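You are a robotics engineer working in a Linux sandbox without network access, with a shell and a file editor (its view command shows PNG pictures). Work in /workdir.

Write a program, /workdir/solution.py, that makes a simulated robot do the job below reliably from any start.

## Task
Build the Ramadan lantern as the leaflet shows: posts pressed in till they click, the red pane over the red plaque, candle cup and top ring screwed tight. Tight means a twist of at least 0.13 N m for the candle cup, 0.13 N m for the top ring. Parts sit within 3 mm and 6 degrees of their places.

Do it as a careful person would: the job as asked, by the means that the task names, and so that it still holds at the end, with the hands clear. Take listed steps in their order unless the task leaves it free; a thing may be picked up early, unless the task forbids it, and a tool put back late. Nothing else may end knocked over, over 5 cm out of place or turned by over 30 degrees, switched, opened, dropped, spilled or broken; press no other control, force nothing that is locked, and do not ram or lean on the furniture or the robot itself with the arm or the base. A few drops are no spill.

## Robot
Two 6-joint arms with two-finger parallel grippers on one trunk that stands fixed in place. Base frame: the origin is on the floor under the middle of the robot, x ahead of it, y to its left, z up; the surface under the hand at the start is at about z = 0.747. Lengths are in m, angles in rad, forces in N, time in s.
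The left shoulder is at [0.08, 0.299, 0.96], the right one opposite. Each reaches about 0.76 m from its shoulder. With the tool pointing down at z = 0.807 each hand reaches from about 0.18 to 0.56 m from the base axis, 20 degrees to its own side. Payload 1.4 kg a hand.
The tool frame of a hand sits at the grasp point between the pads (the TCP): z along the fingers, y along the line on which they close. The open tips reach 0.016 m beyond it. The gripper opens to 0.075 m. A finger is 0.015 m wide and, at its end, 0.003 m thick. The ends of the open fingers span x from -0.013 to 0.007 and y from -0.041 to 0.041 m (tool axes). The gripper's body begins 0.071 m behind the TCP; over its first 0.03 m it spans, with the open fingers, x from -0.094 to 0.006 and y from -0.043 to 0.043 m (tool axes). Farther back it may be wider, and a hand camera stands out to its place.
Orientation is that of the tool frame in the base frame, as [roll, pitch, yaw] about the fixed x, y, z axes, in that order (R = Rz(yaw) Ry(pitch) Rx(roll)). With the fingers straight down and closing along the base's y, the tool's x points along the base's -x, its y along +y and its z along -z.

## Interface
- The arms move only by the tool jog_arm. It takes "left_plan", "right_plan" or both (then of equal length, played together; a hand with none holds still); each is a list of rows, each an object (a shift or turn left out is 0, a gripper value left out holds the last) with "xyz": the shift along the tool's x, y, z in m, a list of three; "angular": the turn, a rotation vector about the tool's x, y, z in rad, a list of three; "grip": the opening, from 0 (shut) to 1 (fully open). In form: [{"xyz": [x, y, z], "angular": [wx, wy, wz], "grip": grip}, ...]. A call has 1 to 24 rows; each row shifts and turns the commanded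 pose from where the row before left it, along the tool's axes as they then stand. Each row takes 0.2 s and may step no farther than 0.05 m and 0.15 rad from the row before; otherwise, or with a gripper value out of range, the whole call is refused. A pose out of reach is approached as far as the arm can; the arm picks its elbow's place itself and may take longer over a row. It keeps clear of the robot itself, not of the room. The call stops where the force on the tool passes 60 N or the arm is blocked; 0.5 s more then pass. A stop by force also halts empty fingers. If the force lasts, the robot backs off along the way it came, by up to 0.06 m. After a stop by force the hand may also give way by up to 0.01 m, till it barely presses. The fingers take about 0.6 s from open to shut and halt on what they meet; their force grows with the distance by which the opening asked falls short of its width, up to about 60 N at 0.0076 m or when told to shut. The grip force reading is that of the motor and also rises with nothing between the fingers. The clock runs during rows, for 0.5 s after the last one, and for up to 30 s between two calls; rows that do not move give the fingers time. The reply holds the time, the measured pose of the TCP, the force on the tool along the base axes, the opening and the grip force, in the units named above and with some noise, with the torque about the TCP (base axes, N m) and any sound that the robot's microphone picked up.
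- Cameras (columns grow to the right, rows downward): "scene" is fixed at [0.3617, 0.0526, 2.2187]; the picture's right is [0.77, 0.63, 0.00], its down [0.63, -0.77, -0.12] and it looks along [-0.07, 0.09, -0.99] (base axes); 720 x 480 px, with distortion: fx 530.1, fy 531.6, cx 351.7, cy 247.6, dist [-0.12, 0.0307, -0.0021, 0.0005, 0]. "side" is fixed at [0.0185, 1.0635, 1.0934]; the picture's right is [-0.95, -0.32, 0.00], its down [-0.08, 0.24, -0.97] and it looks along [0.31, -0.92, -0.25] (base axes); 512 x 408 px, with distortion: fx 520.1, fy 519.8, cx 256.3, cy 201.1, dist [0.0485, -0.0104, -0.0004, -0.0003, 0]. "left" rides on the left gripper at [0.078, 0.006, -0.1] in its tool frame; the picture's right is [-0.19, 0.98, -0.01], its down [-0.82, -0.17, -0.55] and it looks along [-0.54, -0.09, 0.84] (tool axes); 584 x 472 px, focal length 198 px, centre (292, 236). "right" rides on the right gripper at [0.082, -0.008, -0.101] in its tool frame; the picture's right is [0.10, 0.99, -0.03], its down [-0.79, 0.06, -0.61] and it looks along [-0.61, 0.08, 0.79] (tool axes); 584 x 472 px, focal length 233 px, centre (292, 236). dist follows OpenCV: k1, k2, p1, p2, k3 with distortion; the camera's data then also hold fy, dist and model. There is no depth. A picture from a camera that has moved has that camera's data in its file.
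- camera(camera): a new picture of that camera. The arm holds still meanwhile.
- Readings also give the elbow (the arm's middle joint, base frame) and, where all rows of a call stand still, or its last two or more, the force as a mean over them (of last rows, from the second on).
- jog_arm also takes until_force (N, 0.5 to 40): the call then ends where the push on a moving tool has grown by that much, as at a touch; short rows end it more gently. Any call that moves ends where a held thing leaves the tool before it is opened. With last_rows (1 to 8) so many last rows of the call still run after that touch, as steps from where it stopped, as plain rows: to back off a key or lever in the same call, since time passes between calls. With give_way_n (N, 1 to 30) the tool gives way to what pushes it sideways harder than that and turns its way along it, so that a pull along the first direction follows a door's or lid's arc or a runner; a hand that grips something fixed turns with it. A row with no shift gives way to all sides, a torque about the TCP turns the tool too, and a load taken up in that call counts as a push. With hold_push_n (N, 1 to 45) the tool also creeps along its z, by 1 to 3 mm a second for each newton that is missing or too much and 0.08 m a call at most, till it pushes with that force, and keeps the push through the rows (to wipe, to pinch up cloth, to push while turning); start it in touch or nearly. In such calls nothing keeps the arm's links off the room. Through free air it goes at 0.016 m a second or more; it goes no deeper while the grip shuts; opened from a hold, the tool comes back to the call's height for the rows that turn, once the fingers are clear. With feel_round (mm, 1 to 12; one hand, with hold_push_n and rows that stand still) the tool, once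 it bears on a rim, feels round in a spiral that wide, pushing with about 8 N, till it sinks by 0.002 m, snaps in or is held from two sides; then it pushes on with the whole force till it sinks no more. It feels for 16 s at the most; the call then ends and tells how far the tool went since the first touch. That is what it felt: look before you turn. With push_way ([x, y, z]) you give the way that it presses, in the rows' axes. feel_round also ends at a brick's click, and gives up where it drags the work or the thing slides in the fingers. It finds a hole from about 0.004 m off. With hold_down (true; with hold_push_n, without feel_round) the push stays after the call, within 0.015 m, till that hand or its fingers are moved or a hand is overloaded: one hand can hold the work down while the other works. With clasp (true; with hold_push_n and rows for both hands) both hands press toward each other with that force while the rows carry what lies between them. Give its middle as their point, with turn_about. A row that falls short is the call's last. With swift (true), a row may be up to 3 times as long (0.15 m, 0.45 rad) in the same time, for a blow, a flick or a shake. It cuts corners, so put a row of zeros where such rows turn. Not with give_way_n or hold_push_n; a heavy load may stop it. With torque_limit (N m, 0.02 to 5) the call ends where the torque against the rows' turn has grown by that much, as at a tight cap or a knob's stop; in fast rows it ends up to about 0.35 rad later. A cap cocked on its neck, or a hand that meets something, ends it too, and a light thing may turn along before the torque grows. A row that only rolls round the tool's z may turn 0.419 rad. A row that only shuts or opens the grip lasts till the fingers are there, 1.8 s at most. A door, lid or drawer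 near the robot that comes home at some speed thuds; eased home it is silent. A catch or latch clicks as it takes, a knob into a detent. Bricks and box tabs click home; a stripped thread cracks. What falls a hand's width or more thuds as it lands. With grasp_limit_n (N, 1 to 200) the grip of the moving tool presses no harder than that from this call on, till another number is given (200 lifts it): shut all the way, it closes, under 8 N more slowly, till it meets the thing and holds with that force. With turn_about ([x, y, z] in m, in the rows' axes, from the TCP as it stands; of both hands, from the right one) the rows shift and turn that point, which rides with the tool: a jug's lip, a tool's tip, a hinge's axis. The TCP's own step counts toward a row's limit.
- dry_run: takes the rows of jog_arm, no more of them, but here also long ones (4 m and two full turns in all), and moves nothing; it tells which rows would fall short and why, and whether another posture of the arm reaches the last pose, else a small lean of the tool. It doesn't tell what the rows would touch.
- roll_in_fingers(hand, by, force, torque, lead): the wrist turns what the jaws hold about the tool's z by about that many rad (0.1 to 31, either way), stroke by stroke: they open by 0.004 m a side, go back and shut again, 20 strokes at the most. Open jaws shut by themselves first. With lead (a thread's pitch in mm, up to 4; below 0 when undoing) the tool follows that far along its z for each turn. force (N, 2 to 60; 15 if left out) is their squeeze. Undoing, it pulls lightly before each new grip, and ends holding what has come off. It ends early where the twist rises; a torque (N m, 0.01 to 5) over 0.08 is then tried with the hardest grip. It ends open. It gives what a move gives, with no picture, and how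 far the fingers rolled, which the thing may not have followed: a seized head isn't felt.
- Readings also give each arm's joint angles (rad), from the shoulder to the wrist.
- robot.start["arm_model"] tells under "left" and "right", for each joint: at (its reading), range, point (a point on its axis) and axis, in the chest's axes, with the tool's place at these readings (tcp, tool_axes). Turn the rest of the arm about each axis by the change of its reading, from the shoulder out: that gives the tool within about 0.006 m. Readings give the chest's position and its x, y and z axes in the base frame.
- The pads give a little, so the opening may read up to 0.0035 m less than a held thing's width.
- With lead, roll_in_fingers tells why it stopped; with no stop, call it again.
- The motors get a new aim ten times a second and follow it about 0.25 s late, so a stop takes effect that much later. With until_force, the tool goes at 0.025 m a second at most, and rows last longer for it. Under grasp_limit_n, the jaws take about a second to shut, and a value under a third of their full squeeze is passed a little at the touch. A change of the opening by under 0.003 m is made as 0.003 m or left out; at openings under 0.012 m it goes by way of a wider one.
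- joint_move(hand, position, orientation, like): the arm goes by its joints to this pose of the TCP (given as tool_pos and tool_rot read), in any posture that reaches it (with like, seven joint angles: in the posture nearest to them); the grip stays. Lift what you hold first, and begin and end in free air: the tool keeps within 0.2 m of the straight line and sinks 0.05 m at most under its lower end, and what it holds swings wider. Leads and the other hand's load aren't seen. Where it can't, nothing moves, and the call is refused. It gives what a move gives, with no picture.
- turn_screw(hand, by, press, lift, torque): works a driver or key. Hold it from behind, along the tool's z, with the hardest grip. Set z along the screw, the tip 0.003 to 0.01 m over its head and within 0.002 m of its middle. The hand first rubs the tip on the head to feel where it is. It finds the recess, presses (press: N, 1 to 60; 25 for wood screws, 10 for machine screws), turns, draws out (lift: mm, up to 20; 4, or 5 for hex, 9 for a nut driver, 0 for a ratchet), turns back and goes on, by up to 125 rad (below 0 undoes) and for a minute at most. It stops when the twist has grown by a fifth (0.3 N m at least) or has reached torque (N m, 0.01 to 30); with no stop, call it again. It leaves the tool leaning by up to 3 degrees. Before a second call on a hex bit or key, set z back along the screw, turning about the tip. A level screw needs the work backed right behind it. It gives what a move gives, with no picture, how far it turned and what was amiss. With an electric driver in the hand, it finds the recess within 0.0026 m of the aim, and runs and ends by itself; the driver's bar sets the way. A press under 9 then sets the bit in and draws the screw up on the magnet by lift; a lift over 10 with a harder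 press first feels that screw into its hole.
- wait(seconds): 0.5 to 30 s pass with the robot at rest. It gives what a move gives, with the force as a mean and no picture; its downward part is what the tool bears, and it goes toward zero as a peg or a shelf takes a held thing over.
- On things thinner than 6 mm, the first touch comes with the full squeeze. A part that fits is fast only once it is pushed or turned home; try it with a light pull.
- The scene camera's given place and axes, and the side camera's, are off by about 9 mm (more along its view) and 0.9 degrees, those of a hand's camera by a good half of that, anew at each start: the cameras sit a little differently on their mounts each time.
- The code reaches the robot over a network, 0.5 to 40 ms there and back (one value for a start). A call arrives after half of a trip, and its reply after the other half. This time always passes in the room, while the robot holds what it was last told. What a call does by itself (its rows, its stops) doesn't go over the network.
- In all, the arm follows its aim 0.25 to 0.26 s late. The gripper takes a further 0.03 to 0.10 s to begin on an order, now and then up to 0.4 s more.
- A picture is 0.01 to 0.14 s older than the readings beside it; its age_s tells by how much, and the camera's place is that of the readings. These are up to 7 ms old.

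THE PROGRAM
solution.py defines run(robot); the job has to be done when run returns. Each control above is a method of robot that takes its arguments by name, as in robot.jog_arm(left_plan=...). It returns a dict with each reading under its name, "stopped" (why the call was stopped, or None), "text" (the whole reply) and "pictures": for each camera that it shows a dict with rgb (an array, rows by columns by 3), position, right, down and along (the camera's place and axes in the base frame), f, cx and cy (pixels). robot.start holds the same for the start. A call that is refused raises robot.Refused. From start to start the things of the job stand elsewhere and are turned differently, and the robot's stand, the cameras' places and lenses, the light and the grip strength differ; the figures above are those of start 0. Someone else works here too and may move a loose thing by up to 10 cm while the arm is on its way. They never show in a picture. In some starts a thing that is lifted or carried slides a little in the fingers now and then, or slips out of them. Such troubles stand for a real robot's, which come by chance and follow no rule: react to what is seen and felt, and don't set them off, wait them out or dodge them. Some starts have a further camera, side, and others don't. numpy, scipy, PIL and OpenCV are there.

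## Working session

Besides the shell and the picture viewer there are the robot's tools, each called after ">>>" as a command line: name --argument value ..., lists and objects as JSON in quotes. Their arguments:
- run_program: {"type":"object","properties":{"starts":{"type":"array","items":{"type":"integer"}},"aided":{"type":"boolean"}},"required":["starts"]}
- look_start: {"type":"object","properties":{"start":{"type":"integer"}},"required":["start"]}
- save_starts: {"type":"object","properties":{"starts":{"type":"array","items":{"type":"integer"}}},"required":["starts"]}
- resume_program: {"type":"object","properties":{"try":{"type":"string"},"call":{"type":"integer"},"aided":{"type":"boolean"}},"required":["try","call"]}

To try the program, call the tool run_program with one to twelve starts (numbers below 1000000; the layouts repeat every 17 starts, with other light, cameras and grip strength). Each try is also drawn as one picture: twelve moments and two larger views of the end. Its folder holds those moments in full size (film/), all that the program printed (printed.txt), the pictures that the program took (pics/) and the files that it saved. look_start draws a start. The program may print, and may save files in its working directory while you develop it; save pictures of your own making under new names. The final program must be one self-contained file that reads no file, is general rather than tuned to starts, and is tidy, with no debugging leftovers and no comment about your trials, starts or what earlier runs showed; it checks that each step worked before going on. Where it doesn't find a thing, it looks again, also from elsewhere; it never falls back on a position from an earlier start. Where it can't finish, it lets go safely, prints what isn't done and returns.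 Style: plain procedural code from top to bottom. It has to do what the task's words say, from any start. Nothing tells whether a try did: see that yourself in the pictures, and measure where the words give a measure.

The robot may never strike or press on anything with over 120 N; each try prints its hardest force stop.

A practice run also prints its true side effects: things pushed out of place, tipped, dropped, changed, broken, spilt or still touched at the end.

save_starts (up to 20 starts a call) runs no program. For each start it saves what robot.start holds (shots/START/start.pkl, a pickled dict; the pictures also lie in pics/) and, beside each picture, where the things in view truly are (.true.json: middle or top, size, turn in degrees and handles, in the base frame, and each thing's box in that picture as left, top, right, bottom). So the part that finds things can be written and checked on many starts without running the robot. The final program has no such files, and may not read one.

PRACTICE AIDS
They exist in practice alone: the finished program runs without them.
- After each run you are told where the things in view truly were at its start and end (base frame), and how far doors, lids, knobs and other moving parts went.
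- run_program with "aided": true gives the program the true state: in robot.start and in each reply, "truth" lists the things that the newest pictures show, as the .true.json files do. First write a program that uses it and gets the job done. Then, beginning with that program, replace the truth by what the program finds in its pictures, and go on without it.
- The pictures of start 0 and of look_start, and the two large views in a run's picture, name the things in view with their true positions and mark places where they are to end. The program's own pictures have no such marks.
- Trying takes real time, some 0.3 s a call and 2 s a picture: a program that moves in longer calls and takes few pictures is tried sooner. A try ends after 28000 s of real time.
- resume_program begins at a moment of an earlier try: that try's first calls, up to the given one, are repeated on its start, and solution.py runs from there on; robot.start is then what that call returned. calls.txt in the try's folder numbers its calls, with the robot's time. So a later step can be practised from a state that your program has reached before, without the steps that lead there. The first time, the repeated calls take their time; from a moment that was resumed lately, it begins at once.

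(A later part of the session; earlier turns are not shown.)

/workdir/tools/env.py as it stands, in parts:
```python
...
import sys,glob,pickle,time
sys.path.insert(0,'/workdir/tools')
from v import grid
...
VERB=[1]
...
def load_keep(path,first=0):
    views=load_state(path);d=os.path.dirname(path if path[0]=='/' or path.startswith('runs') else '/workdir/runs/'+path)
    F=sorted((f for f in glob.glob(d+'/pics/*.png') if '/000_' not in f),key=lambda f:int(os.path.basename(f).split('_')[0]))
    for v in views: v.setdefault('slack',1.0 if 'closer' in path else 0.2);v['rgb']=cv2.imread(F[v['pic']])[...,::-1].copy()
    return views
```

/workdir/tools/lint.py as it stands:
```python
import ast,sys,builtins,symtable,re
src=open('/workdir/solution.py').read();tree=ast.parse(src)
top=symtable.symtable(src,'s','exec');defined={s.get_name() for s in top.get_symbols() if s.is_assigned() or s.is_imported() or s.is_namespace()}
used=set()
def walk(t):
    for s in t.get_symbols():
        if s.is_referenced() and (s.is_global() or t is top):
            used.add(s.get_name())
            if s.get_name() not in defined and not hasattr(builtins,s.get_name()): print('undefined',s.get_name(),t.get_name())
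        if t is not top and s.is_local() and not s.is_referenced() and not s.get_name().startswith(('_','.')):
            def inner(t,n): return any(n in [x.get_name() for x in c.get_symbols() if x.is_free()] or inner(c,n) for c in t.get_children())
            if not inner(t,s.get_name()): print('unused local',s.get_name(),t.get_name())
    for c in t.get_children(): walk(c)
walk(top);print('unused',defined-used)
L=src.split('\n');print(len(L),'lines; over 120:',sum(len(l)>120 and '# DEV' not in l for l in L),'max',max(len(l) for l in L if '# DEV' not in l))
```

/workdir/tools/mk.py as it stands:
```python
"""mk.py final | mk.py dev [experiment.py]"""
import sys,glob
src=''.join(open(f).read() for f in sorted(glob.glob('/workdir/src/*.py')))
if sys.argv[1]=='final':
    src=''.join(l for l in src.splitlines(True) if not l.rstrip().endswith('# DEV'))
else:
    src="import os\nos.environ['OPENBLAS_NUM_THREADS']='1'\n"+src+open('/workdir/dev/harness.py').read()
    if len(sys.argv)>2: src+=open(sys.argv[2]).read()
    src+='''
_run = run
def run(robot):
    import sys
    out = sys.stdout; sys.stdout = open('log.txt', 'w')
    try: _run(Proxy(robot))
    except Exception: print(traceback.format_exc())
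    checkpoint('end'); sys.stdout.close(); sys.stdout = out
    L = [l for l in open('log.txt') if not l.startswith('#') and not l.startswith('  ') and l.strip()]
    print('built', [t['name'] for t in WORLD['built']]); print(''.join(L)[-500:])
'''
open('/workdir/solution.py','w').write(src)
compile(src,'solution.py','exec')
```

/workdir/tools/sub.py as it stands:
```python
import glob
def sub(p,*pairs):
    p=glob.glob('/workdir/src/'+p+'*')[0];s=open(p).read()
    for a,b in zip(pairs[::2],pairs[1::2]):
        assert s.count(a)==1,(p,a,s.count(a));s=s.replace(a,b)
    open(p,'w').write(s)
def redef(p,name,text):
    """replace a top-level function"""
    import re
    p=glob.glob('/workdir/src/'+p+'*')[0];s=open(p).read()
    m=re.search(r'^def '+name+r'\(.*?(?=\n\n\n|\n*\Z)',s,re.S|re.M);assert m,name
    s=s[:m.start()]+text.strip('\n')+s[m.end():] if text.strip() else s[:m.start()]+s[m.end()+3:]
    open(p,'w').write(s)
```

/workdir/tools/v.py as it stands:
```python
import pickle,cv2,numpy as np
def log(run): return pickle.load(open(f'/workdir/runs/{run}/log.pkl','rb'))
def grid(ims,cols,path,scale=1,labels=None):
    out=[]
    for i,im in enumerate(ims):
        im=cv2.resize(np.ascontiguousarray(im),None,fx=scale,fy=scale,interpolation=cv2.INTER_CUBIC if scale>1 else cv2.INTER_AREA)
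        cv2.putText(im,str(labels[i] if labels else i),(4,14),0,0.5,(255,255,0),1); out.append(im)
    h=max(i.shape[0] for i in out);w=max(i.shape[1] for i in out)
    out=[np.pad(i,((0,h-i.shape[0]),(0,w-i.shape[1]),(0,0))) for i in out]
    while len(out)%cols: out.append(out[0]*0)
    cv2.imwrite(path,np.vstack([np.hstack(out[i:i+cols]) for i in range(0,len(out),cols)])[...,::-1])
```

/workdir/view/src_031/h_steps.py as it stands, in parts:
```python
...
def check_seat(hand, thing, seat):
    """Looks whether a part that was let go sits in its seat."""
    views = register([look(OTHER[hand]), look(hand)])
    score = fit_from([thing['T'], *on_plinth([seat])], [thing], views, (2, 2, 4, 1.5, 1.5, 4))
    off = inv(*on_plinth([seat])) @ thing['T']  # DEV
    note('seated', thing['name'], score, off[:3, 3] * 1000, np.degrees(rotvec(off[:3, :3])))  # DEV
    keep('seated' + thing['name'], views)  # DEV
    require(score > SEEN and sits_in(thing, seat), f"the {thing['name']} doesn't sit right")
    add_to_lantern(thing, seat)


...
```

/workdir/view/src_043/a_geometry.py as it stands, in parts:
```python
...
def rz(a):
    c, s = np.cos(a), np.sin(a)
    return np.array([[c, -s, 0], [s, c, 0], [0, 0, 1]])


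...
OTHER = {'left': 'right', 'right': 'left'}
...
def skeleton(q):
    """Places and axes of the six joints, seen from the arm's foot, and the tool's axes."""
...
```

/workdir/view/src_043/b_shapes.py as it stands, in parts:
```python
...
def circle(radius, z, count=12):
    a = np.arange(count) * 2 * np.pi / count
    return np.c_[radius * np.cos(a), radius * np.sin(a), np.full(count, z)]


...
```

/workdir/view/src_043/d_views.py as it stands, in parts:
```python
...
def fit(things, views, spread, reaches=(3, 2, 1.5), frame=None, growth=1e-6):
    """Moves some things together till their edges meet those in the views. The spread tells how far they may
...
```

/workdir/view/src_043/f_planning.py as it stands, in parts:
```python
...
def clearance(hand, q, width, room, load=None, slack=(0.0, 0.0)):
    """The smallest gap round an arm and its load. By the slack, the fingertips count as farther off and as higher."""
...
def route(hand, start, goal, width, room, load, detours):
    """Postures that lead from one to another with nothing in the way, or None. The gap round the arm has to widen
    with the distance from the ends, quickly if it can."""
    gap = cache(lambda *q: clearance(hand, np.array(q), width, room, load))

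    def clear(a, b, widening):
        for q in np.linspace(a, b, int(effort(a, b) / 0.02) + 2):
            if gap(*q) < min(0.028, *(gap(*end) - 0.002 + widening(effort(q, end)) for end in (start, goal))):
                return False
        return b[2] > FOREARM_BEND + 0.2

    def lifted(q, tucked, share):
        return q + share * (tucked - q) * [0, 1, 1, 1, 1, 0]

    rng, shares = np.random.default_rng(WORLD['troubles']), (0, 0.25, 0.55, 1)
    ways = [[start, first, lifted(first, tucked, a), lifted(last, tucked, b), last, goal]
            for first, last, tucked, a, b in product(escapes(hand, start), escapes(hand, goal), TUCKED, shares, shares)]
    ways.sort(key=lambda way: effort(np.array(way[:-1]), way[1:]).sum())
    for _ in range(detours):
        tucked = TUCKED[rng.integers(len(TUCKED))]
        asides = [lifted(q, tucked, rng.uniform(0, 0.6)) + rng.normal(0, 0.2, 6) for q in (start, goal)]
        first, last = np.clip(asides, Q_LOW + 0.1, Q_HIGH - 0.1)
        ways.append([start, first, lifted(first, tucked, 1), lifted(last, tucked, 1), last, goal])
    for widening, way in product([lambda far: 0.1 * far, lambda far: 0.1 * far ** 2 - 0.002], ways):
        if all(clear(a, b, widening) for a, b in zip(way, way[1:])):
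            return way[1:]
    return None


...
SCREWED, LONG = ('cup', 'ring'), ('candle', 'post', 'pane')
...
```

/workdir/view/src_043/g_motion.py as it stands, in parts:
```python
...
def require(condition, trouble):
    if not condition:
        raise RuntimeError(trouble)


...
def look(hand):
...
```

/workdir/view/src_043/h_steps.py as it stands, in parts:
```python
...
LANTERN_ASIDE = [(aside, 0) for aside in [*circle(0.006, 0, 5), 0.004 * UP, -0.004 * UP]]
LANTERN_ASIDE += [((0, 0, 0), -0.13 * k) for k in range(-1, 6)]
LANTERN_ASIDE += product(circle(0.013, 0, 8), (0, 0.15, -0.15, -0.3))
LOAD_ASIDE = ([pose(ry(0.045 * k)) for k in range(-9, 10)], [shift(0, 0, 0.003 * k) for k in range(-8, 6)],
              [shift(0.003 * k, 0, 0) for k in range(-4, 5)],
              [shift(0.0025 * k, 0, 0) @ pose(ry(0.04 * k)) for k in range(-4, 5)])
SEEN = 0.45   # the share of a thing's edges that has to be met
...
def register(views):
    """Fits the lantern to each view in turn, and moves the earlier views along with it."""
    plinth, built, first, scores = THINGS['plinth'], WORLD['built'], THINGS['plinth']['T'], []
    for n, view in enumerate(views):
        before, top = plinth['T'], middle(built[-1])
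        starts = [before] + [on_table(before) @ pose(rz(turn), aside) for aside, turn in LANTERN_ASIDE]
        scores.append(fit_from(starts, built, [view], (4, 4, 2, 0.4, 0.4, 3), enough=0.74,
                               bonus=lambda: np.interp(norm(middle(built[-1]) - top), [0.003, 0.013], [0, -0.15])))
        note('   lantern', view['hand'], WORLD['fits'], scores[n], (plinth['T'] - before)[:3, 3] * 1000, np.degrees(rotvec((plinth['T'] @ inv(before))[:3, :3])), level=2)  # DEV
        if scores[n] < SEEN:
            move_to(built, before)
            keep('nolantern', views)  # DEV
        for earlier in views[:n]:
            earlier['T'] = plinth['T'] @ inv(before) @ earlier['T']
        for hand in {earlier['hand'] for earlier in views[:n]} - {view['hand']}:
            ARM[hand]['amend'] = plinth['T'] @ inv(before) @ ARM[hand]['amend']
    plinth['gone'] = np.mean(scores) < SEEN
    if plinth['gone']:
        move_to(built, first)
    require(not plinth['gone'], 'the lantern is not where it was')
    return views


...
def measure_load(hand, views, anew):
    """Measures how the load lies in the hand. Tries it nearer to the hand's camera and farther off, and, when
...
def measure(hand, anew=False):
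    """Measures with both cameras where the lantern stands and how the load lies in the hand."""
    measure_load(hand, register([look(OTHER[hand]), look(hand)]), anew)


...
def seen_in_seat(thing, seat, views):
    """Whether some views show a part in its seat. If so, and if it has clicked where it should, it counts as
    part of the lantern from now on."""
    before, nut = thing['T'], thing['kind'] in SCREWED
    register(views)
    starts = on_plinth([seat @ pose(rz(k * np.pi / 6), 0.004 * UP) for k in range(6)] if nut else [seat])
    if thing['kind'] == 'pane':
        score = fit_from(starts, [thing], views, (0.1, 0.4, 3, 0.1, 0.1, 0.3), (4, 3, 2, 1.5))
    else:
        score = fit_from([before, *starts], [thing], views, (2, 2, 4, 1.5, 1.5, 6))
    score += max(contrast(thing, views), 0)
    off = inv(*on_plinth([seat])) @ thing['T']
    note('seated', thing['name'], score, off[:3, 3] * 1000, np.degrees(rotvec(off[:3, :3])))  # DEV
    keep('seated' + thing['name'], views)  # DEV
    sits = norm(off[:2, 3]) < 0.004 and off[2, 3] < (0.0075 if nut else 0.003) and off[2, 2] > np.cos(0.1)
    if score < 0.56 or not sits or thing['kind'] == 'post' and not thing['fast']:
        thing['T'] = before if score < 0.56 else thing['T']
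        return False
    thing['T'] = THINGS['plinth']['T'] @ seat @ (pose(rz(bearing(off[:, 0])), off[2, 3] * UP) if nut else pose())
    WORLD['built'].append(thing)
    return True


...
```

```bash
cd /workdir && python3 - <<'E'
import sys
sys.path.insert(0,'/workdir/tools')
from sub import *
sub('f_','''    with the distance from the ends, quickly if it can."""
    gap = cache(lambda *q: clearance(hand, np.array(q), width, room, load))
''','''    with the distance from the ends, quickly if it can. The wrist also keeps off the arm's upright axis."""
    gap = cache(lambda *q: min(clearance(hand, np.array(q), width, room, load),
                               skeleton(q)[0][5] @ rz(q[0])[:, 0] - 0.03))
''')
sub('h_','''LANTERN_ASIDE += product(circle(0.013, 0, 8), (0, 0.15, -0.15, -0.3))
''','''LANTERN_ASIDE += product(circle(0.013, 0, 8), (0, 0.15, -0.15, -0.3))
LANTERN_ASIDE += [*product([(0, 0, 0)], (0.26, 0.39, 0.52)), *product(circle(0.024, 0, 14), [0])]
''',
'''    """Fits the lantern to each view in turn, and moves the earlier views along with it."""''',
'''    """Fits the lantern to each view in turn, and moves the earlier views along with it. Returns those that fit."""''',
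'''    plinth['gone'] = np.mean(scores) < SEEN
''','''    plinth['gone'] = np.mean(scores) < SEEN + 0.04
''',
'''    require(not plinth['gone'], 'the lantern is not where it was')
    return views
''','''    require(not plinth['gone'], 'the lantern is not where it was')
    return [view for view, score in zip(views, scores) if score >= SEEN]
''',
'''    measure_load(hand, register([look(OTHER[hand]), look(hand)]), anew)
''','''    views = register([look(OTHER[hand]), look(hand)])
    require(len(views) == 2, "one camera can't make out the lantern")
    measure_load(hand, views, anew)
''',
'''    before, nut = thing['T'], thing['kind'] in SCREWED
    register(views)
''','''    before, nut, views = thing['T'], thing['kind'] in SCREWED, register(views)
''')
E
cat > tools/w18.py <<'E'
exec(open('/workdir/tools/env.py').read())
VERB[0]=2
def keep(*a): pass
for f in ['043_start140/keep_0624_measure','040_start106/keep_0567_nolantern','040_start106/keep_0624_nolantern','042_start120/keep_0468_measure','043_start128/keep_0898_nolantern','043_start139/keep_0817_measure','043_start139/keep_0801_measure','042_start114/keep_0857_measure']:
    views=load_keep('runs/'+f+'.pkl'); print(f); t=time.time()
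    try: print(len(register(views)),round(time.time()-t))
    except RuntimeError as e: print(e)
E
python3 tools/w18.py
```

```text
043_start140/keep_0624_measure
   lantern right 61 0.684 [-22.21   5.52   5.04] [ 0.23 -0.43  0.93]
   lantern left 54 0.708 [22.22 -5.52 -4.98] [-0.21  0.43 -0.92]
2 14
040_start106/keep_0567_nolantern
   lantern left 0 0.75 [-0.03  0.02  0.  ] [ 0.01  0.06 -0.  ]
   lantern right 63 0.311 [ 5.3   2.43 -1.36] [-0.39 -0.37 -6.78]
1 5
040_start106/keep_0624_nolantern
   lantern left 0 0.764 [-0.04  0.   -0.03] [ 0.01  0.03 -0.  ]
   lantern right 63 0.308 [-15.17  -4.77   3.62] [-0.15 -0.84  9.62]
1 3
042_start120/keep_0468_measure
   lantern right 47 0.755 [-0.05  1.28 -1.25] [ 0.19 -0.09 24.22]
   lantern left 4 0.709 [ 0.5  -0.57  1.69] [0.13 0.34 0.16]
2 4
043_start128/keep_0898_nolantern
   lantern left 63 0.299 [12.7  -1.8  -0.22] [ 2.   -0.62 -0.02]
   lantern left 63 0.508 [ 6.56 13.78 -0.05] [ 2.   -0.64  0.05]
   lantern left 0 0.887 [ 0.24  0.03 -0.69] [0.11 0.2  0.01]
2 16Traceback (most recent call last):
  File "/workdir/tools/w18.py", line 5, in <module>
    views=load_keep('runs/'+f+'.pkl'); print(f); t=time.time()
  File "<string>", line 48, in load_keep
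  File "<string>", line 44, in load_state
FileNotFoundError: [Errno 2] No such file or directory: 'runs/043_start139/keep_0817_measure.pkl'
```

```bash
cd /workdir && python3 tools/lint.py | grep -v "unused local"; cp -r src view/src_044; python3 tools/mk.py dev
```

```text
unused {'restore'}
2348 lines; over 120: 8 max 208
```

>>> run_program --starts '[197,198,199,200,201,202,203,204,205,206,207,208]'

```text
start 197: the program ran to its end; ended at 1640 s after 1029 calls; force stops 0; side effects: none; picture: runs/044_start197/film.png
truly, at the start (base frame, m): lantern plinth middle [0.406, 0.001, 0.772], turned -164.0 degrees; lantern candle middle [0.414, -0.228, 0.801], turned -62.0 degrees; red glass pane middle [0.468, -0.346, 0.824], turned 95.0 degrees; blue glass pane middle [0.385, -0.338, 0.824], turned 89.0 degrees; yellow glass pane middle [0.329, -0.364, 0.824], turned -75.0 degrees; green glass pane middle [0.302, -0.354, 0.824], turned -87.0 degrees; lantern roof middle [0.303, -0.195, 0.814], turned 20.0 degrees; candle cup middle [0.494, 0.236, 0.785], turned 14.0 degrees; corner post middle [0.28, 0.468, 0.832], turned -90.0 degrees; corner post middle [0.26, 0.411, 0.831], turned 163.0 degrees; corner post middle [0.352, 0.468, 0.832], turned -90.0 degrees; corner post middle [0.376, 0.395, 0.831], turned 100.0 degrees; top ring middle [0.482, 0.369, 0.777], turned -158.0 degrees; pane board middle [0.401, -0.289, 0.773], turned -85.0 degrees; post board middle [0.393, 0.365, 0.769], turned -90.0 degrees; lantern leaflet middle [0.665, -0.01, 0.889], turned -90.0 degrees
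truly, at the end (base frame, m): lantern plinth middle [0.301, 0.077, 0.772], turned -178.0 degrees; lantern candle middle [0.301, 0.076, 0.826], turned 1.0 degrees; red glass pane middle [0.299, 0.119, 0.834], turned -178.0 degrees; blue glass pane middle [0.258, 0.075, 0.834], turned -88.0 degrees; yellow glass pane middle [0.302, 0.032, 0.834], turned 2.0 degrees; green glass pane middle [0.344, 0.077, 0.834], turned 92.0 degrees; lantern roof middle [0.301, 0.076, 0.928], turned 2.0 degrees; candle cup middle [0.301, 0.076, 0.795], turned 88.0 degrees; corner post middle [0.259, 0.031, 0.829], turned -177.0 degrees; corner post middle [0.343, 0.121, 0.829], turned 93.0 degrees; corner post middle [0.256, 0.118, 0.829], turned -87.0 degrees; corner post middle [0.345, 0.034, 0.829], turned 92.0 degrees; top ring middle [0.301, 0.076, 0.987], turned 172.0 degrees; small yellow t-shirt middle [0.391, 0.643, 0.793], its own corners (two of the hem, then the upper outer ends) [[0.472, 0.593, 0.762], [0.297, 0.567, 0.765], [0.324, 0.637, 0.761], [0.413, 0.647, 0.761]], the middle of its top edge [0.326, 0.658, 0.762], 18% lying open; washing tub middle [0.399, 0.633, 0.798], turned 2.0 degrees; pane board middle [0.401, -0.289, 0.773], turned -85.0 degrees
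built ['plinth', 'cup', 'candle', 'post 3', 'post 4', 'post 1', 'post 2', 'yellow', 'green', 'blue', 'red', 'roof', 'ring']
Trouble: stopped in row 2 (left hand): the held thing left the tool; the commanded pose is now the measured one.
Trouble: stopped in row 2 (left hand): the held thing left the tool; the commanded pose is now the measured one.
The lantern is built.

start 198: the program ran to its end; ended at 1923 s after 1210 calls; force stops 0; side effects: none; picture: runs/044_start198/film.png
truly, at the start (base frame, m): lantern plinth middle [0.39, -0.067, 0.771], turned -1.0 degrees; lantern candle middle [0.429, -0.339, 0.8], turned -29.0 degrees; red glass pane middle [0.386, -0.414, 0.824], turned -77.0 degrees; blue glass pane middle [0.268, -0.394, 0.824], turned 89.0 degrees; yellow glass pane middle [0.35, -0.406, 0.824], turned 90.0 degrees; green glass pane middle [0.231, -0.405, 0.824], turned -90.0 degrees; lantern roof middle [0.292, -0.248, 0.813], turned -49.0 degrees; candle cup middle [0.441, 0.239, 0.784], turned 136.0 degrees; corner post middle [0.321, 0.396, 0.831], turned -94.0 degrees; corner post middle [0.315, 0.324, 0.831], turned -94.0 degrees; corner post middle [0.396, 0.363, 0.83], turned 168.0 degrees; corner post middle [0.365, 0.312, 0.83], turned 83.0 degrees; top ring middle [0.523, 0.362, 0.776], turned 72.0 degrees; pane board middle [0.349, -0.344, 0.772], turned -90.0 degrees; small yellow t-shirt middle [0.455, 0.562, 0.792], its own corners (two of the hem, then the upper outer ends) [[0.528, 0.502, 0.761], [0.352, 0.499, 0.765], [0.387, 0.564, 0.76], [0.476, 0.563, 0.76]], the middle of its top edge [0.392, 0.585, 0.761], 18% lying open; lantern leaflet middle [0.633, -0.12, 0.888], turned -96.0 degrees
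truly, at the end (base frame, m): lantern plinth middle [0.295, 0.035, 0.771], turned -59.0 degrees; lantern candle middle [0.296, 0.035, 0.825], turned 29.0 degrees; red glass pane middle [0.258, 0.012, 0.833], turned 121.0 degrees; blue glass pane middle [0.318, -0.002, 0.833], turned -149.0 degrees; yellow glass pane middle [0.332, 0.058, 0.833], turned 121.0 degrees; green glass pane middle [0.274, 0.072, 0.833], turned 31.0 degrees; lantern roof middle [0.296, 0.035, 0.927], turned -60.0 degrees; candle cup middle [0.296, 0.035, 0.794], turned 120.0 degrees; corner post middle [0.355, 0.021, 0.828], turned -149.0 degrees; corner post middle [0.281, -0.024, 0.828], turned -149.0 degrees; corner post middle [0.31, 0.095, 0.828], turned 31.0 degrees; corner post middle [0.236, 0.05, 0.828], turned 121.0 degrees; top ring middle [0.296, 0.035, 0.987], turned 123.0 degrees; small yellow t-shirt middle [0.455, 0.562, 0.792], its own corners (two of the hem, then the upper outer ends) [[0.528, 0.502, 0.761], [0.352, 0.499, 0.765], [0.387, 0.564, 0.76], [0.476, 0.563, 0.76]], the middle of its top edge [0.392, 0.585, 0.761], 18% lying open; pane board middle [0.349, -0.344, 0.772], turned -90.0 degrees; washing tub middle [0.462, 0.552, 0.797], turned -5.0 degrees
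built ['plinth', 'cup', 'candle', 'post 3', 'post 4', 'post 2', 'post 1', 'yellow', 'green', 'blue', 'red', 'roof', 'ring']
Trouble: the post 1 has slid in the jaws.
Trouble: the green sticks.
The lantern is built.

start 199: the program ran to its end; ended at 1891 s after 1135 calls; force stops 0; side effects: none; picture: runs/044_start199/film.png
truly, at the start (base frame, m): lantern plinth middle [0.53, -0.008, 0.773], turned -39.0 degrees; lantern candle middle [0.655, -0.314, 0.789], turned -14.0 degrees; red glass pane middle [0.41, -0.327, 0.822], turned 70.0 degrees; blue glass pane middle [0.539, -0.369, 0.822], turned 75.0 degrees; yellow glass pane middle [0.358, -0.337, 0.822], turned 75.0 degrees; green glass pane middle [0.461, -0.363, 0.822], turned 68.0 degrees; lantern roof middle [0.436, -0.159, 0.81], turned 80.0 degrees; candle cup middle [0.453, 0.26, 0.786], turned 133.0 degrees; corner post middle [0.347, 0.397, 0.829], turned 103.0 degrees; corner post middle [0.397, 0.304, 0.829], turned 96.0 degrees; corner post middle [0.437, 0.407, 0.83], turned -80.0 degrees; corner post middle [0.464, 0.318, 0.829], turned 84.0 degrees; top ring middle [0.564, 0.347, 0.778], turned -175.0 degrees; post board middle [0.492, 0.319, 0.771], turned -80.0 degrees; pane board middle [0.498, -0.299, 0.774], turned -105.0 degrees
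truly, at the end (base frame, m): lantern plinth middle [0.37, 0.065, 0.773], turned -85.0 degrees; lantern candle middle [0.371, 0.065, 0.824], turned 74.0 degrees; red glass pane middle [0.33, 0.062, 0.831], turned 95.0 degrees; blue glass pane middle [0.374, 0.025, 0.831], turned 5.0 degrees; yellow glass pane middle [0.41, 0.069, 0.831], turned 95.0 degrees; green glass pane middle [0.367, 0.106, 0.831], turned 5.0 degrees; lantern roof middle [0.371, 0.065, 0.918], turned 4.0 degrees; candle cup middle [0.371, 0.065, 0.795], turned -38.0 degrees; corner post middle [0.334, 0.021, 0.827], turned 4.0 degrees; corner post middle [0.407, 0.109, 0.827], turned 95.0 degrees; corner post middle [0.414, 0.028, 0.827], turned 95.0 degrees; corner post middle [0.327, 0.101, 0.827], turned -85.0 degrees; top ring middle [0.371, 0.065, 0.974], turned 28.0 degrees; small yellow t-shirt middle [0.48, 0.593, 0.796], its own corners (two of the hem, then the upper outer ends) [[0.561, 0.544, 0.765], [0.387, 0.515, 0.768], [0.413, 0.585, 0.764], [0.501, 0.597, 0.764]], the middle of its top edge [0.414, 0.607, 0.765], 18% lying open; washing tub middle [0.488, 0.583, 0.804], turned 3.0 degrees; pane board middle [0.498, -0.299, 0.774], turned -105.0 degrees
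built ['plinth', 'cup', 'candle', 'post 4', 'post 3', 'post 2', 'post 1', 'yellow', 'green', 'blue', 'red', 'roof', 'ring']
Trouble: the left hand can't reach that far.
Trouble: the lantern is not where it was.
Trouble: the left hand can't reach that far.
Trouble: the left hand can't reach that far.
Trouble: the roof doesn't seem to sit right.
The lantern is built.

start 200: the program ran to its end; ended at 2047 s after 1260 calls; force stops 0; side effects: none; picture: runs/044_start200/film.png
truly, at the start (base frame, m): lantern plinth middle [0.474, 0.08, 0.757], turned -75.0 degrees; lantern candle middle [0.555, -0.25, 0.784], turned 11.0 degrees; red glass pane middle [0.331, -0.392, 0.807], turned -76.0 degrees; yellow glass pane middle [0.473, -0.339, 0.807], turned 104.0 degrees; blue glass pane middle [0.535, -0.337, 0.807], turned 112.0 degrees; green glass pane middle [0.386, -0.38, 0.807], turned -78.0 degrees; lantern roof middle [0.385, -0.17, 0.795], turned 38.0 degrees; candle cup middle [0.532, 0.45, 0.77], turned -177.0 degrees; corner post middle [0.317, 0.446, 0.814], turned -89.0 degrees; corner post middle [0.344, 0.375, 0.813], turned 105.0 degrees; corner post middle [0.385, 0.447, 0.814], turned -89.0 degrees; corner post middle [0.406, 0.366, 0.813], turned 79.0 degrees; top ring middle [0.452, 0.34, 0.762], turned 104.0 degrees; pane board middle [0.451, -0.303, 0.758], turned -82.0 degrees; post board middle [0.425, 0.35, 0.754], turned -89.0 degrees
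truly, at the end (base frame, m): lantern plinth middle [0.328, 0.057, 0.757], turned -78.0 degrees; lantern candle middle [0.329, 0.057, 0.808], turned -83.0 degrees; red glass pane middle [0.289, 0.049, 0.815], turned 102.0 degrees; yellow glass pane middle [0.337, 0.018, 0.815], turned -169.0 degrees; blue glass pane middle [0.369, 0.065, 0.815], turned -78.0 degrees; green glass pane middle [0.321, 0.097, 0.815], turned 12.0 degrees; lantern roof middle [0.329, 0.058, 0.904], turned 11.0 degrees; candle cup middle [0.329, 0.057, 0.779], turned 137.0 degrees; corner post middle [0.377, 0.026, 0.811], turned -169.0 degrees; corner post middle [0.297, 0.009, 0.811], turned 101.0 degrees; corner post middle [0.361, 0.106, 0.811], turned -169.0 degrees; corner post middle [0.281, 0.089, 0.811], turned 11.0 degrees; top ring middle [0.329, 0.058, 0.96], turned -174.0 degrees; small yellow t-shirt middle [0.42, 0.633, 0.779], its own corners (two of the hem, then the upper outer ends) [[0.502, 0.586, 0.748], [0.329, 0.553, 0.752], [0.353, 0.623, 0.747], [0.441, 0.637, 0.747]], the middle of its top edge [0.354, 0.645, 0.748], 18% lying open; washing tub middle [0.428, 0.623, 0.785], turned 4.0 degrees; pane board middle [0.451, -0.303, 0.758], turned -82.0 degrees
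built ['plinth', 'cup', 'candle', 'post 2', 'post 4', 'post 1', 'post 3', 'blue', 'green', 'yellow', 'red', 'roof', 'ring']
Trouble: the cup is no longer there.
Trouble: the left hand can't reach that far.
Trouble: no good grip on the ring is found.
Trouble: the ring isn't in the jaws.
Trouble: the ring isn't in the jaws.
The lantern is built.

start 201: the program ran to its end; ended at 1712 s after 1076 calls; force stops 0; side effects: none; picture: runs/044_start201/film.png
truly, at the start (base frame, m): lantern plinth middle [0.44, 0.028, 0.756], turned 122.0 degrees; lantern candle middle [0.519, -0.173, 0.771], turned -142.0 degrees; red glass pane middle [0.406, -0.356, 0.804], turned 94.0 degrees; yellow glass pane middle [0.357, -0.333, 0.804], turned 69.0 degrees; green glass pane middle [0.321, -0.349, 0.804], turned 86.0 degrees; blue glass pane middle [0.462, -0.36, 0.804], turned 87.0 degrees; lantern roof middle [0.314, -0.202, 0.791], turned 13.0 degrees; candle cup middle [0.423, 0.25, 0.768], turned 33.0 degrees; corner post middle [0.332, 0.422, 0.811], turned -92.0 degrees; corner post middle [0.33, 0.356, 0.811], turned -92.0 degrees; corner post middle [0.398, 0.42, 0.811], turned -92.0 degrees; corner post middle [0.396, 0.354, 0.811], turned -92.0 degrees; top ring middle [0.521, 0.444, 0.755], turned 16.0 degrees; pane board middle [0.431, -0.3, 0.757], turned -94.0 degrees; post board middle [0.433, 0.325, 0.753], turned -92.0 degrees
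truly, at the end (base frame, m): lantern plinth middle [0.305, 0.051, 0.756], turned 107.0 degrees; lantern candle middle [0.305, 0.05, 0.805], turned 118.0 degrees; red glass pane middle [0.342, 0.063, 0.812], turned -73.0 degrees; yellow glass pane middle [0.293, 0.088, 0.812], turned 17.0 degrees; green glass pane middle [0.267, 0.039, 0.812], turned -73.0 degrees; lantern roof middle [0.305, 0.051, 0.898], turned -73.0 degrees; candle cup middle [0.304, 0.051, 0.777], turned 1.0 degrees; corner post middle [0.354, 0.025, 0.808], turned 107.0 degrees; corner post middle [0.278, 0.001, 0.808], turned 106.0 degrees; corner post middle [0.331, 0.1, 0.808], turned 107.0 degrees; corner post middle [0.255, 0.077, 0.808], turned 107.0 degrees; top ring middle [0.305, 0.051, 0.952], turned 51.0 degrees; small yellow t-shirt middle [0.436, 0.602, 0.778], its own corners (two of the hem, then the upper outer ends) [[0.515, 0.549, 0.747], [0.339, 0.528, 0.751], [0.368, 0.597, 0.747], [0.457, 0.605, 0.747]], the middle of its top edge [0.371, 0.619, 0.747], 18% lying open; washing tub middle [0.443, 0.592, 0.785], turned 0.0 degrees; pane board middle [0.432, -0.301, 0.757], turned -94.0 degrees; post board middle [0.433, 0.324, 0.753], turned -92.0 degrees
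built ['plinth', 'cup', 'candle', 'post 3', 'post 4', 'post 1', 'post 2', 'green', 'blue', 'yellow', 'red', 'roof', 'ring']
Trouble: the roof has slipped out.
The lantern is built.

start 202: the program ran to its end; ended at 1500 s after 948 calls; force stops 0; side effects: none; picture: runs/044_start202/film.png
truly, at the start (base frame, m): lantern plinth middle [0.426, 0.122, 0.76], turned -88.0 degrees; lantern candle middle [0.499, -0.416, 0.788], turned -29.0 degrees; red glass pane middle [0.273, -0.348, 0.811], turned -94.0 degrees; green glass pane middle [0.466, -0.349, 0.811], turned 76.0 degrees; blue glass pane middle [0.311, -0.35, 0.811], turned -102.0 degrees; yellow glass pane middle [0.37, -0.35, 0.811], turned 78.0 degrees; lantern roof middle [0.344, -0.22, 0.801], turned 131.0 degrees; candle cup middle [0.415, 0.283, 0.773], turned -146.0 degrees; corner post middle [0.336, 0.428, 0.818], turned 92.0 degrees; corner post middle [0.32, 0.379, 0.819], turned -94.0 degrees; corner post middle [0.388, 0.422, 0.818], turned 81.0 degrees; corner post middle [0.39, 0.374, 0.819], turned -94.0 degrees; top ring middle [0.309, 0.32, 0.764], turned -124.0 degrees; post board middle [0.429, 0.342, 0.757], turned -94.0 degrees; pane board middle [0.392, -0.296, 0.761], turned -94.0 degrees; lantern leaflet middle [0.675, 0.051, 0.877], turned -94.0 degrees
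truly, at the end (base frame, m): lantern plinth middle [0.306, 0.063, 0.76], turned -88.0 degrees; lantern candle middle [0.307, 0.062, 0.812], turned 78.0 degrees; red glass pane middle [0.264, 0.062, 0.82], turned 92.0 degrees; green glass pane middle [0.308, 0.02, 0.82], turned 2.0 degrees; blue glass pane middle [0.349, 0.065, 0.82], turned 92.0 degrees; yellow glass pane middle [0.306, 0.105, 0.82], turned -178.0 degrees; lantern roof middle [0.307, 0.063, 0.912], turned -179.0 degrees; candle cup middle [0.307, 0.063, 0.782], turned -52.0 degrees; corner post middle [0.351, 0.022, 0.816], turned 91.0 degrees; corner post middle [0.348, 0.106, 0.816], turned -179.0 degrees; corner post middle [0.263, 0.104, 0.816], turned 91.0 degrees; corner post middle [0.266, 0.019, 0.816], turned 91.0 degrees; top ring middle [0.307, 0.063, 0.97], turned -107.0 degrees; small yellow t-shirt middle [0.446, 0.615, 0.781], its own corners (two of the hem, then the upper outer ends) [[0.522, 0.559, 0.75], [0.345, 0.547, 0.753], [0.378, 0.614, 0.749], [0.467, 0.617, 0.749]], the middle of its top edge [0.381, 0.636, 0.75], 18% lying open; washing tub middle [0.453, 0.605, 0.784], turned -3.0 degrees; pane board middle [0.392, -0.296, 0.761], turned -94.0 degrees
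built ['plinth', 'cup', 'candle', 'post 2', 'post 4', 'post 1', 'post 3', 'blue', 'yellow', 'green', 'red', 'roof', 'ring']
The lantern is built.

start 203: the program ran to its end; ended at 1593 s after 843 calls; force stops 0; side effects: none; picture: runs/044_start203/film.png
truly, at the start (base frame, m): lantern plinth middle [0.489, 0.125, 0.76], turned 99.0 degrees; lantern candle middle [0.516, -0.243, 0.789], turned -150.0 degrees; red glass pane middle [0.382, -0.31, 0.813], turned -97.0 degrees; yellow glass pane middle [0.419, -0.324, 0.813], turned 80.0 degrees; green glass pane middle [0.302, -0.298, 0.813], turned -83.0 degrees; blue glass pane middle [0.264, -0.294, 0.813], turned 83.0 degrees; lantern roof middle [0.353, -0.134, 0.802], turned 51.0 degrees; candle cup middle [0.382, 0.298, 0.774], turned 151.0 degrees; corner post middle [0.35, 0.49, 0.821], turned -96.0 degrees; corner post middle [0.343, 0.418, 0.821], turned -96.0 degrees; corner post middle [0.422, 0.483, 0.821], turned -96.0 degrees; corner post middle [0.415, 0.411, 0.821], turned 84.0 degrees; top ring middle [0.517, 0.38, 0.765], turned 23.0 degrees; pane board middle [0.388, -0.249, 0.761], turned -97.0 degrees; post board middle [0.453, 0.376, 0.757], turned -96.0 degrees; lantern leaflet middle [0.69, 0.066, 0.877], turned -94.0 degrees
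truly, at the end (base frame, m): lantern plinth middle [0.305, 0.064, 0.76], turned 8.0 degrees; lantern candle middle [0.304, 0.065, 0.814], turned -135.0 degrees; red glass pane middle [0.316, -0.302, 0.779], turned -96.0 degrees; yellow glass pane middle [0.347, 0.072, 0.822], turned -82.0 degrees; green glass pane middle [0.299, 0.108, 0.822], turned -172.0 degrees; blue glass pane middle [0.262, 0.058, 0.822], turned 98.0 degrees; lantern roof middle [0.353, -0.134, 0.802], turned 51.0 degrees; candle cup middle [0.305, 0.065, 0.783], turned -128.0 degrees; corner post middle [0.354, 0.028, 0.818], turned 99.0 degrees; corner post middle [0.268, 0.015, 0.818], turned 99.0 degrees; corner post middle [0.256, 0.101, 0.818], turned 99.0 degrees; corner post middle [0.341, 0.114, 0.818], turned 9.0 degrees; top ring middle [0.517, 0.38, 0.765], turned 23.0 degrees; small yellow t-shirt middle [0.476, 0.653, 0.781], its own corners (two of the hem, then the upper outer ends) [[0.552, 0.595, 0.75], [0.375, 0.587, 0.754], [0.409, 0.653, 0.749], [0.498, 0.655, 0.749]], the middle of its top edge [0.413, 0.675, 0.75], 18% lying open; washing tub middle [0.483, 0.643, 0.784], turned -4.0 degrees; pane board middle [0.388, -0.249, 0.761], turned -97.0 degrees
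built ['plinth', 'cup', 'candle', 'post 3', 'post 4', 'post 1', 'post 2', 'green', 'blue', 'yellow']
 slipped out.
Trouble: no hand can take the red.
Trouble: no hand can take the red.
Trouble: no hand can take the red.
Trouble: no hand can take the red.
Trouble: no hand can take the red.
Trouble: no hand can take the red.
Trouble: no hand can take the red.
Trouble: no hand can take the red.
Trouble: no hand can take the red.
Trouble: no hand can take the red.
Trouble: no hand can take the red.
Trouble: no hand can take the red.
Trouble: no hand can take the red.
Not done: the red, roof, ring.

start 204: the program ran to its end; ended at 1614 s after 976 calls; force stops 0; side effects: none; picture: runs/044_start204/film.png
truly, at the start (base frame, m): lantern plinth middle [0.357, 0.129, 0.761], turned 100.0 degrees; lantern candle middle [0.394, -0.147, 0.788], turned -9.0 degrees; red glass pane middle [0.232, -0.193, 0.809], turned -107.0 degrees; blue glass pane middle [0.422, -0.215, 0.809], turned 86.0 degrees; yellow glass pane middle [0.331, -0.239, 0.809], turned 83.0 degrees; green glass pane middle [0.309, -0.222, 0.809], turned -100.0 degrees; lantern roof middle [0.287, -0.075, 0.8], turned 28.0 degrees; candle cup middle [0.265, 0.347, 0.773], turned -63.0 degrees; corner post middle [0.239, 0.555, 0.816], turned -89.0 degrees; corner post middle [0.242, 0.469, 0.815], turned -99.0 degrees; corner post middle [0.292, 0.574, 0.815], turned 98.0 degrees; corner post middle [0.328, 0.484, 0.815], turned 78.0 degrees; top ring middle [0.401, 0.588, 0.76], turned 20.0 degrees; post board middle [0.345, 0.463, 0.758], turned -89.0 degrees; pane board middle [0.355, -0.173, 0.762], turned -97.0 degrees; lantern leaflet middle [0.604, 0.169, 0.88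], turned -89.0 degrees
truly, at the end (base frame, m): lantern plinth middle [0.337, 0.086, 0.761], turned 90.0 degrees; lantern candle middle [0.336, 0.086, 0.81], turned -90.0 degrees; red glass pane middle [0.377, 0.087, 0.818], turned -90.0 degrees; blue glass pane middle [0.336, 0.126, 0.818], turned 0.0 degrees; yellow glass pane middle [0.296, 0.086, 0.818], turned 90.0 degrees; green glass pane middle [0.337, 0.047, 0.818], turned 180.0 degrees; lantern roof middle [0.337, 0.087, 0.904], turned 0.0 degrees; candle cup middle [0.337, 0.086, 0.782], turned 68.0 degrees; corner post middle [0.376, 0.046, 0.814], turned -90.0 degrees; corner post middle [0.376, 0.126, 0.814], turned 180.0 degrees; corner post middle [0.297, 0.126, 0.814], turned 90.0 degrees; corner post middle [0.297, 0.047, 0.814], turned -90.0 degrees; top ring middle [0.337, 0.087, 0.958], turned -74.0 degrees; post board middle [0.345, 0.463, 0.758], turned -89.0 degrees; small yellow t-shirt middle [0.327, 0.738, 0.784], its own corners (two of the hem, then the upper outer ends) [[0.408, 0.69, 0.753], [0.234, 0.661, 0.756], [0.26, 0.731, 0.752], [0.348, 0.742, 0.752]], the middle of its top edge [0.261, 0.752, 0.753], 18% lying open; washing tub middle [0.335, 0.729, 0.789], turned 3.0 degrees
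built ['plinth', 'cup', 'candle', 'post 3', 'post 4', 'post 1', 'post 2', 'yellow', 'green', 'blue', 'red', 'roof', 'ring']
The lantern is built.

start 205: the program ran to its end; ended at 1710 s after 1157 calls; force stops 0; side effects: none; picture: runs/044_start205/film.png
truly, at the start (base frame, m): lantern plinth middle [0.449, 0.159, 0.767], turned 58.0 degrees; lantern candle middle [0.562, -0.276, 0.796], turned -27.0 degrees; red glass pane middle [0.439, -0.235, 0.82], turned -90.0 degrees; blue glass pane middle [0.475, -0.229, 0.82], turned 101.0 degrees; green glass pane middle [0.379, -0.235, 0.82], turned 90.0 degrees; yellow glass pane middle [0.319, -0.234, 0.82], turned -90.0 degrees; lantern roof middle [0.405, -0.094, 0.81], turned 7.0 degrees; candle cup middle [0.543, 0.33, 0.781], turned -4.0 degrees; corner post middle [0.321, 0.537, 0.827], turned 175.0 degrees; corner post middle [0.322, 0.486, 0.828], turned -92.0 degrees; corner post middle [0.394, 0.529, 0.827], turned 99.0 degrees; corner post middle [0.372, 0.476, 0.827], turned 76.0 degrees; top ring middle [0.467, 0.442, 0.772], turned 129.0 degrees; post board middle [0.435, 0.451, 0.764], turned -92.0 degrees; pane board middle [0.437, -0.173, 0.769], turned -90.0 degrees; lantern leaflet middle [0.694, 0.135, 0.885], turned -90.0 degrees
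truly, at the end (base frame, m): lantern plinth middle [0.313, 0.083, 0.767], turned 4.0 degrees; lantern candle middle [0.313, 0.083, 0.821], turned -7.0 degrees; red glass pane middle [0.315, 0.04, 0.829], turned -176.0 degrees; blue glass pane middle [0.356, 0.086, 0.829], turned 94.0 degrees; green glass pane middle [0.309, 0.126, 0.829], turned 4.0 degrees; yellow glass pane middle [0.269, 0.079, 0.829], turned -86.0 degrees; lantern roof middle [0.313, 0.084, 0.923], turned 94.0 degrees; candle cup middle [0.312, 0.083, 0.79], turned -96.0 degrees; corner post middle [0.352, 0.13, 0.825], turned 95.0 degrees; corner post middle [0.273, 0.037, 0.825], turned -176.0 degrees; corner post middle [0.266, 0.123, 0.825], turned 4.0 degrees; corner post middle [0.359, 0.043, 0.825], turned -86.0 degrees; top ring middle [0.313, 0.084, 0.983], turned 108.0 degrees; post board middle [0.435, 0.451, 0.764], turned -92.0 degrees; small yellow t-shirt middle [0.451, 0.727, 0.789], its own corners (two of the hem, then the upper outer ends) [[0.53, 0.673, 0.758], [0.354, 0.654, 0.761], [0.384, 0.723, 0.757], [0.472, 0.729, 0.757]], the middle of its top edge [0.386, 0.744, 0.758], 18% lying open; washing tub middle [0.459, 0.717, 0.796], turned 0.0 degrees
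built ['plinth', 'cup', 'candle', 'post 1', 'post 4', 'post 3', 'post 2', 'green', 'yellow', 'blue', 'red', 'roof', 'ring']
The lantern is built.

start 206: the program ran to its end; ended at 1503 s after 1010 calls; force stops 0; side effects: none; picture: runs/044_start206/film.png
truly, at the start (base frame, m): lantern plinth middle [0.471, 0.037, 0.762], turned 42.0 degrees; lantern candle middle [0.556, -0.297, 0.791], turned 171.0 degrees; red glass pane middle [0.482, -0.377, 0.814], turned 90.0 degrees; yellow glass pane middle [0.369, -0.406, 0.814], turned -63.0 degrees; green glass pane middle [0.423, -0.371, 0.814], turned -93.0 degrees; blue glass pane middle [0.338, -0.401, 0.814], turned 107.0 degrees; lantern roof middle [0.348, -0.223, 0.804], turned 58.0 degrees; candle cup middle [0.596, 0.351, 0.775], turned -44.0 degrees; corner post middle [0.365, 0.396, 0.822], turned -95.0 degrees; corner post middle [0.353, 0.3, 0.821], turned -84.0 degrees; corner post middle [0.416, 0.401, 0.821], turned -177.0 degrees; corner post middle [0.417, 0.342, 0.821], turned 91.0 degrees; top ring middle [0.507, 0.298, 0.767], turned -34.0 degrees; post board middle [0.469, 0.285, 0.759], turned -95.0 degrees; pane board middle [0.426, -0.326, 0.763], turned -76.0 degrees; lantern leaflet middle [0.727, 0.0, 0.88], turned -93.0 degrees
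truly, at the end (base frame, m): lantern plinth middle [0.342, -0.017, 0.762], turned 20.0 degrees; lantern candle middle [0.342, -0.016, 0.815], turned 112.0 degrees; red glass pane middle [0.357, -0.057, 0.823], turned -160.0 degrees; yellow glass pane middle [0.382, -0.002, 0.823], turned 110.0 degrees; green glass pane middle [0.327, 0.024, 0.823], turned 20.0 degrees; blue glass pane middle [0.302, -0.031, 0.823], turned -70.0 degrees; lantern roof middle [0.342, -0.016, 0.916], turned 109.0 degrees; candle cup middle [0.342, -0.016, 0.785], turned 4.0 degrees; corner post middle [0.397, -0.042, 0.819], turned -160.0 degrees; corner post middle [0.316, -0.071, 0.819], turned -161.0 degrees; corner post middle [0.368, 0.039, 0.819], turned 110.0 degrees; corner post middle [0.287, 0.01, 0.819], turned 19.0 degrees; top ring middle [0.342, -0.016, 0.975], turned -175.0 degrees; pane board middle [0.426, -0.326, 0.763], turned -76.0 degrees; small yellow t-shirt middle [0.498, 0.558, 0.784], its own corners (two of the hem, then the upper outer ends) [[0.574, 0.502, 0.752], [0.398, 0.489, 0.756], [0.43, 0.557, 0.752], [0.519, 0.56, 0.752]], the middle of its top edge [0.434, 0.578, 0.753], 18% lying open; washing tub middle [0.505, 0.548, 0.789], turned -2.0 degrees
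built ['plinth', 'cup', 'candle', 'post 4', 'post 3', 'post 1', 'post 2', 'green', 'blue', 'yellow', 'red', 'roof', 'ring']
Trouble: one camera can't make out the lantern.
The lantern is built.

start 207: the program ran to its end; ended at 1686 s after 1088 calls; force stops 0; side effects: none; picture: runs/044_start207/film.png
truly, at the start (base frame, m): lantern plinth middle [0.422, 0.259, 0.756], turned -133.0 degrees; lantern candle middle [0.595, 0.086, 0.784], turned 58.0 degrees; red glass pane middle [0.656, 0.048, 0.807], turned -63.0 degrees; yellow glass pane middle [0.528, -0.068, 0.807], turned -50.0 degrees; green glass pane middle [0.626, -0.006, 0.807], turned -41.0 degrees; blue glass pane middle [0.592, -0.032, 0.807], turned -49.0 degrees; lantern roof middle [0.42, 0.076, 0.793], turned -45.0 degrees; candle cup middle [0.287, 0.479, 0.769], turned 174.0 degrees; corner post middle [0.057, 0.547, 0.814], turned -55.0 degrees; corner post middle [0.097, 0.49, 0.814], turned 125.0 degrees; corner post middle [0.115, 0.587, 0.814], turned -55.0 degrees; corner post middle [0.155, 0.53, 0.814], turned 125.0 degrees; top ring middle [0.213, 0.575, 0.76], turned 82.0 degrees; small yellow t-shirt middle [0.02, 0.746, 0.777], its own corners (two of the hem, then the upper outer ends) [[0.115, 0.756, 0.746], [-0.007, 0.628, 0.75], [-0.028, 0.699, 0.746], [0.035, 0.762, 0.746]], the middle of its top edge [-0.041, 0.717, 0.746], 18% lying open; washing tub middle [0.032, 0.743, 0.783], turned 40.0 degrees; post board middle [0.205, 0.528, 0.753], turned -55.0 degrees
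truly, at the end (base frame, m): lantern plinth middle [0.401, 0.333, 0.756], turned -135.0 degrees; lantern candle middle [0.401, 0.332, 0.808], turned 77.0 degrees; red glass pane middle [0.372, 0.362, 0.816], turned 45.0 degrees; yellow glass pane middle [0.372, 0.302, 0.816], turned -45.0 degrees; green glass pane middle [0.431, 0.303, 0.816], turned 45.0 degrees; blue glass pane middle [0.431, 0.362, 0.816], turned -45.0 degrees; lantern roof middle [0.401, 0.333, 0.907], turned -45.0 degrees; candle cup middle [0.401, 0.332, 0.778], turned 80.0 degrees; corner post middle [0.401, 0.273, 0.811], turned 135.0 degrees; corner post middle [0.401, 0.392, 0.811], turned 45.0 degrees; corner post middle [0.342, 0.332, 0.811], turned -135.0 degrees; corner post middle [0.461, 0.332, 0.811], turned 136.0 degrees; top ring middle [0.401, 0.333, 0.965], turned 103.0 degrees; post board middle [0.205, 0.528, 0.753], turned -55.0 degrees; lantern leaflet middle [0.588, 0.457, 0.873], turned -50.0 degrees; small yellow t-shirt middle [0.02, 0.746, 0.777], its own corners (two of the hem, then the upper outer ends) [[0.115, 0.756, 0.746], [-0.007, 0.628, 0.75], [-0.028, 0.699, 0.746], [0.035, 0.762, 0.746]], the middle of its top edge [-0.041, 0.717, 0.746], 18% lying open
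built ['plinth', 'cup', 'candle', 'post 1', 'post 3', 'post 4', 'post 2', 'green', 'blue', 'yellow', 'red', 'roof', 'ring']
Trouble: the post 2 has slipped out.
The lantern is built.

start 208: the program ran to its end; ended at 1917 s after 1137 calls; force stops 0; side effects: none; picture: runs/044_start208/film.png
truly, at the start (base frame, m): lantern plinth middle [0.486, 0.422, 0.765], turned -51.0 degrees; lantern candle middle [0.746, 0.223, 0.792], turned -54.0 degrees; red glass pane middle [0.634, 0.019, 0.814], turned -40.0 degrees; blue glass pane middle [0.716, 0.149, 0.814], turned -41.0 degrees; yellow glass pane middle [0.664, 0.074, 0.814], turned 142.0 degrees; green glass pane middle [0.755, 0.182, 0.814], turned 144.0 degrees; lantern roof middle [0.551, 0.177, 0.804], turned 93.0 degrees; candle cup middle [0.27, 0.506, 0.778], turned -80.0 degrees; corner post middle [0.078, 0.598, 0.821], turned -59.0 degrees; corner post middle [0.112, 0.541, 0.821], turned -59.0 degrees; corner post middle [0.143, 0.61, 0.82], turned 34.0 degrees; corner post middle [0.169, 0.576, 0.821], turned -59.0 degrees; top ring middle [0.202, 0.617, 0.77], turned -74.0 degrees; small yellow t-shirt middle [0.001, 0.774, 0.787], its own corners (two of the hem, then the upper outer ends) [[0.092, 0.8, 0.756], [-0.006, 0.653, 0.76], [-0.04, 0.72, 0.756], [0.012, 0.792, 0.756]], the middle of its top edge [-0.055, 0.736, 0.757], 18% lying open; washing tub middle [0.013, 0.774, 0.79], turned 50.0 degrees; post board middle [0.216, 0.571, 0.762], turned -59.0 degrees
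truly, at the end (base frame, m): lantern plinth middle [0.378, 0.407, 0.765], turned -112.0 degrees; red glass pane middle [0.343, 0.422, 0.822], turned 68.0 degrees; blue glass pane middle [0.365, 0.37, 0.822], turned -22.0 degrees; yellow glass pane middle [0.416, 0.393, 0.822], turned -112.0 degrees; green glass pane middle [0.394, 0.444, 0.822], turned 158.0 degrees; lantern roof middle [0.379, 0.408, 0.908], turned 68.0 degrees; candle cup middle [0.379, 0.407, 0.786], turned -4.0 degrees; corner post middle [0.431, 0.429, 0.818], turned -112.0 degrees; corner post middle [0.401, 0.356, 0.818], turned 158.0 degrees; corner post middle [0.327, 0.385, 0.818], turned -22.0 degrees; corner post middle [0.357, 0.459, 0.818], turned -112.0 degrees; top ring middle [0.379, 0.408, 0.963], turned 43.0 degrees; post board middle [0.216, 0.571, 0.762], turned -59.0 degrees
built ['plinth', 'cup', 'candle', 'post 1', 'post 3', 'post 4', 'post 2', 'yellow', 'green', 'blue', 'red', 'roof', 'ring']
The lantern is built.
```

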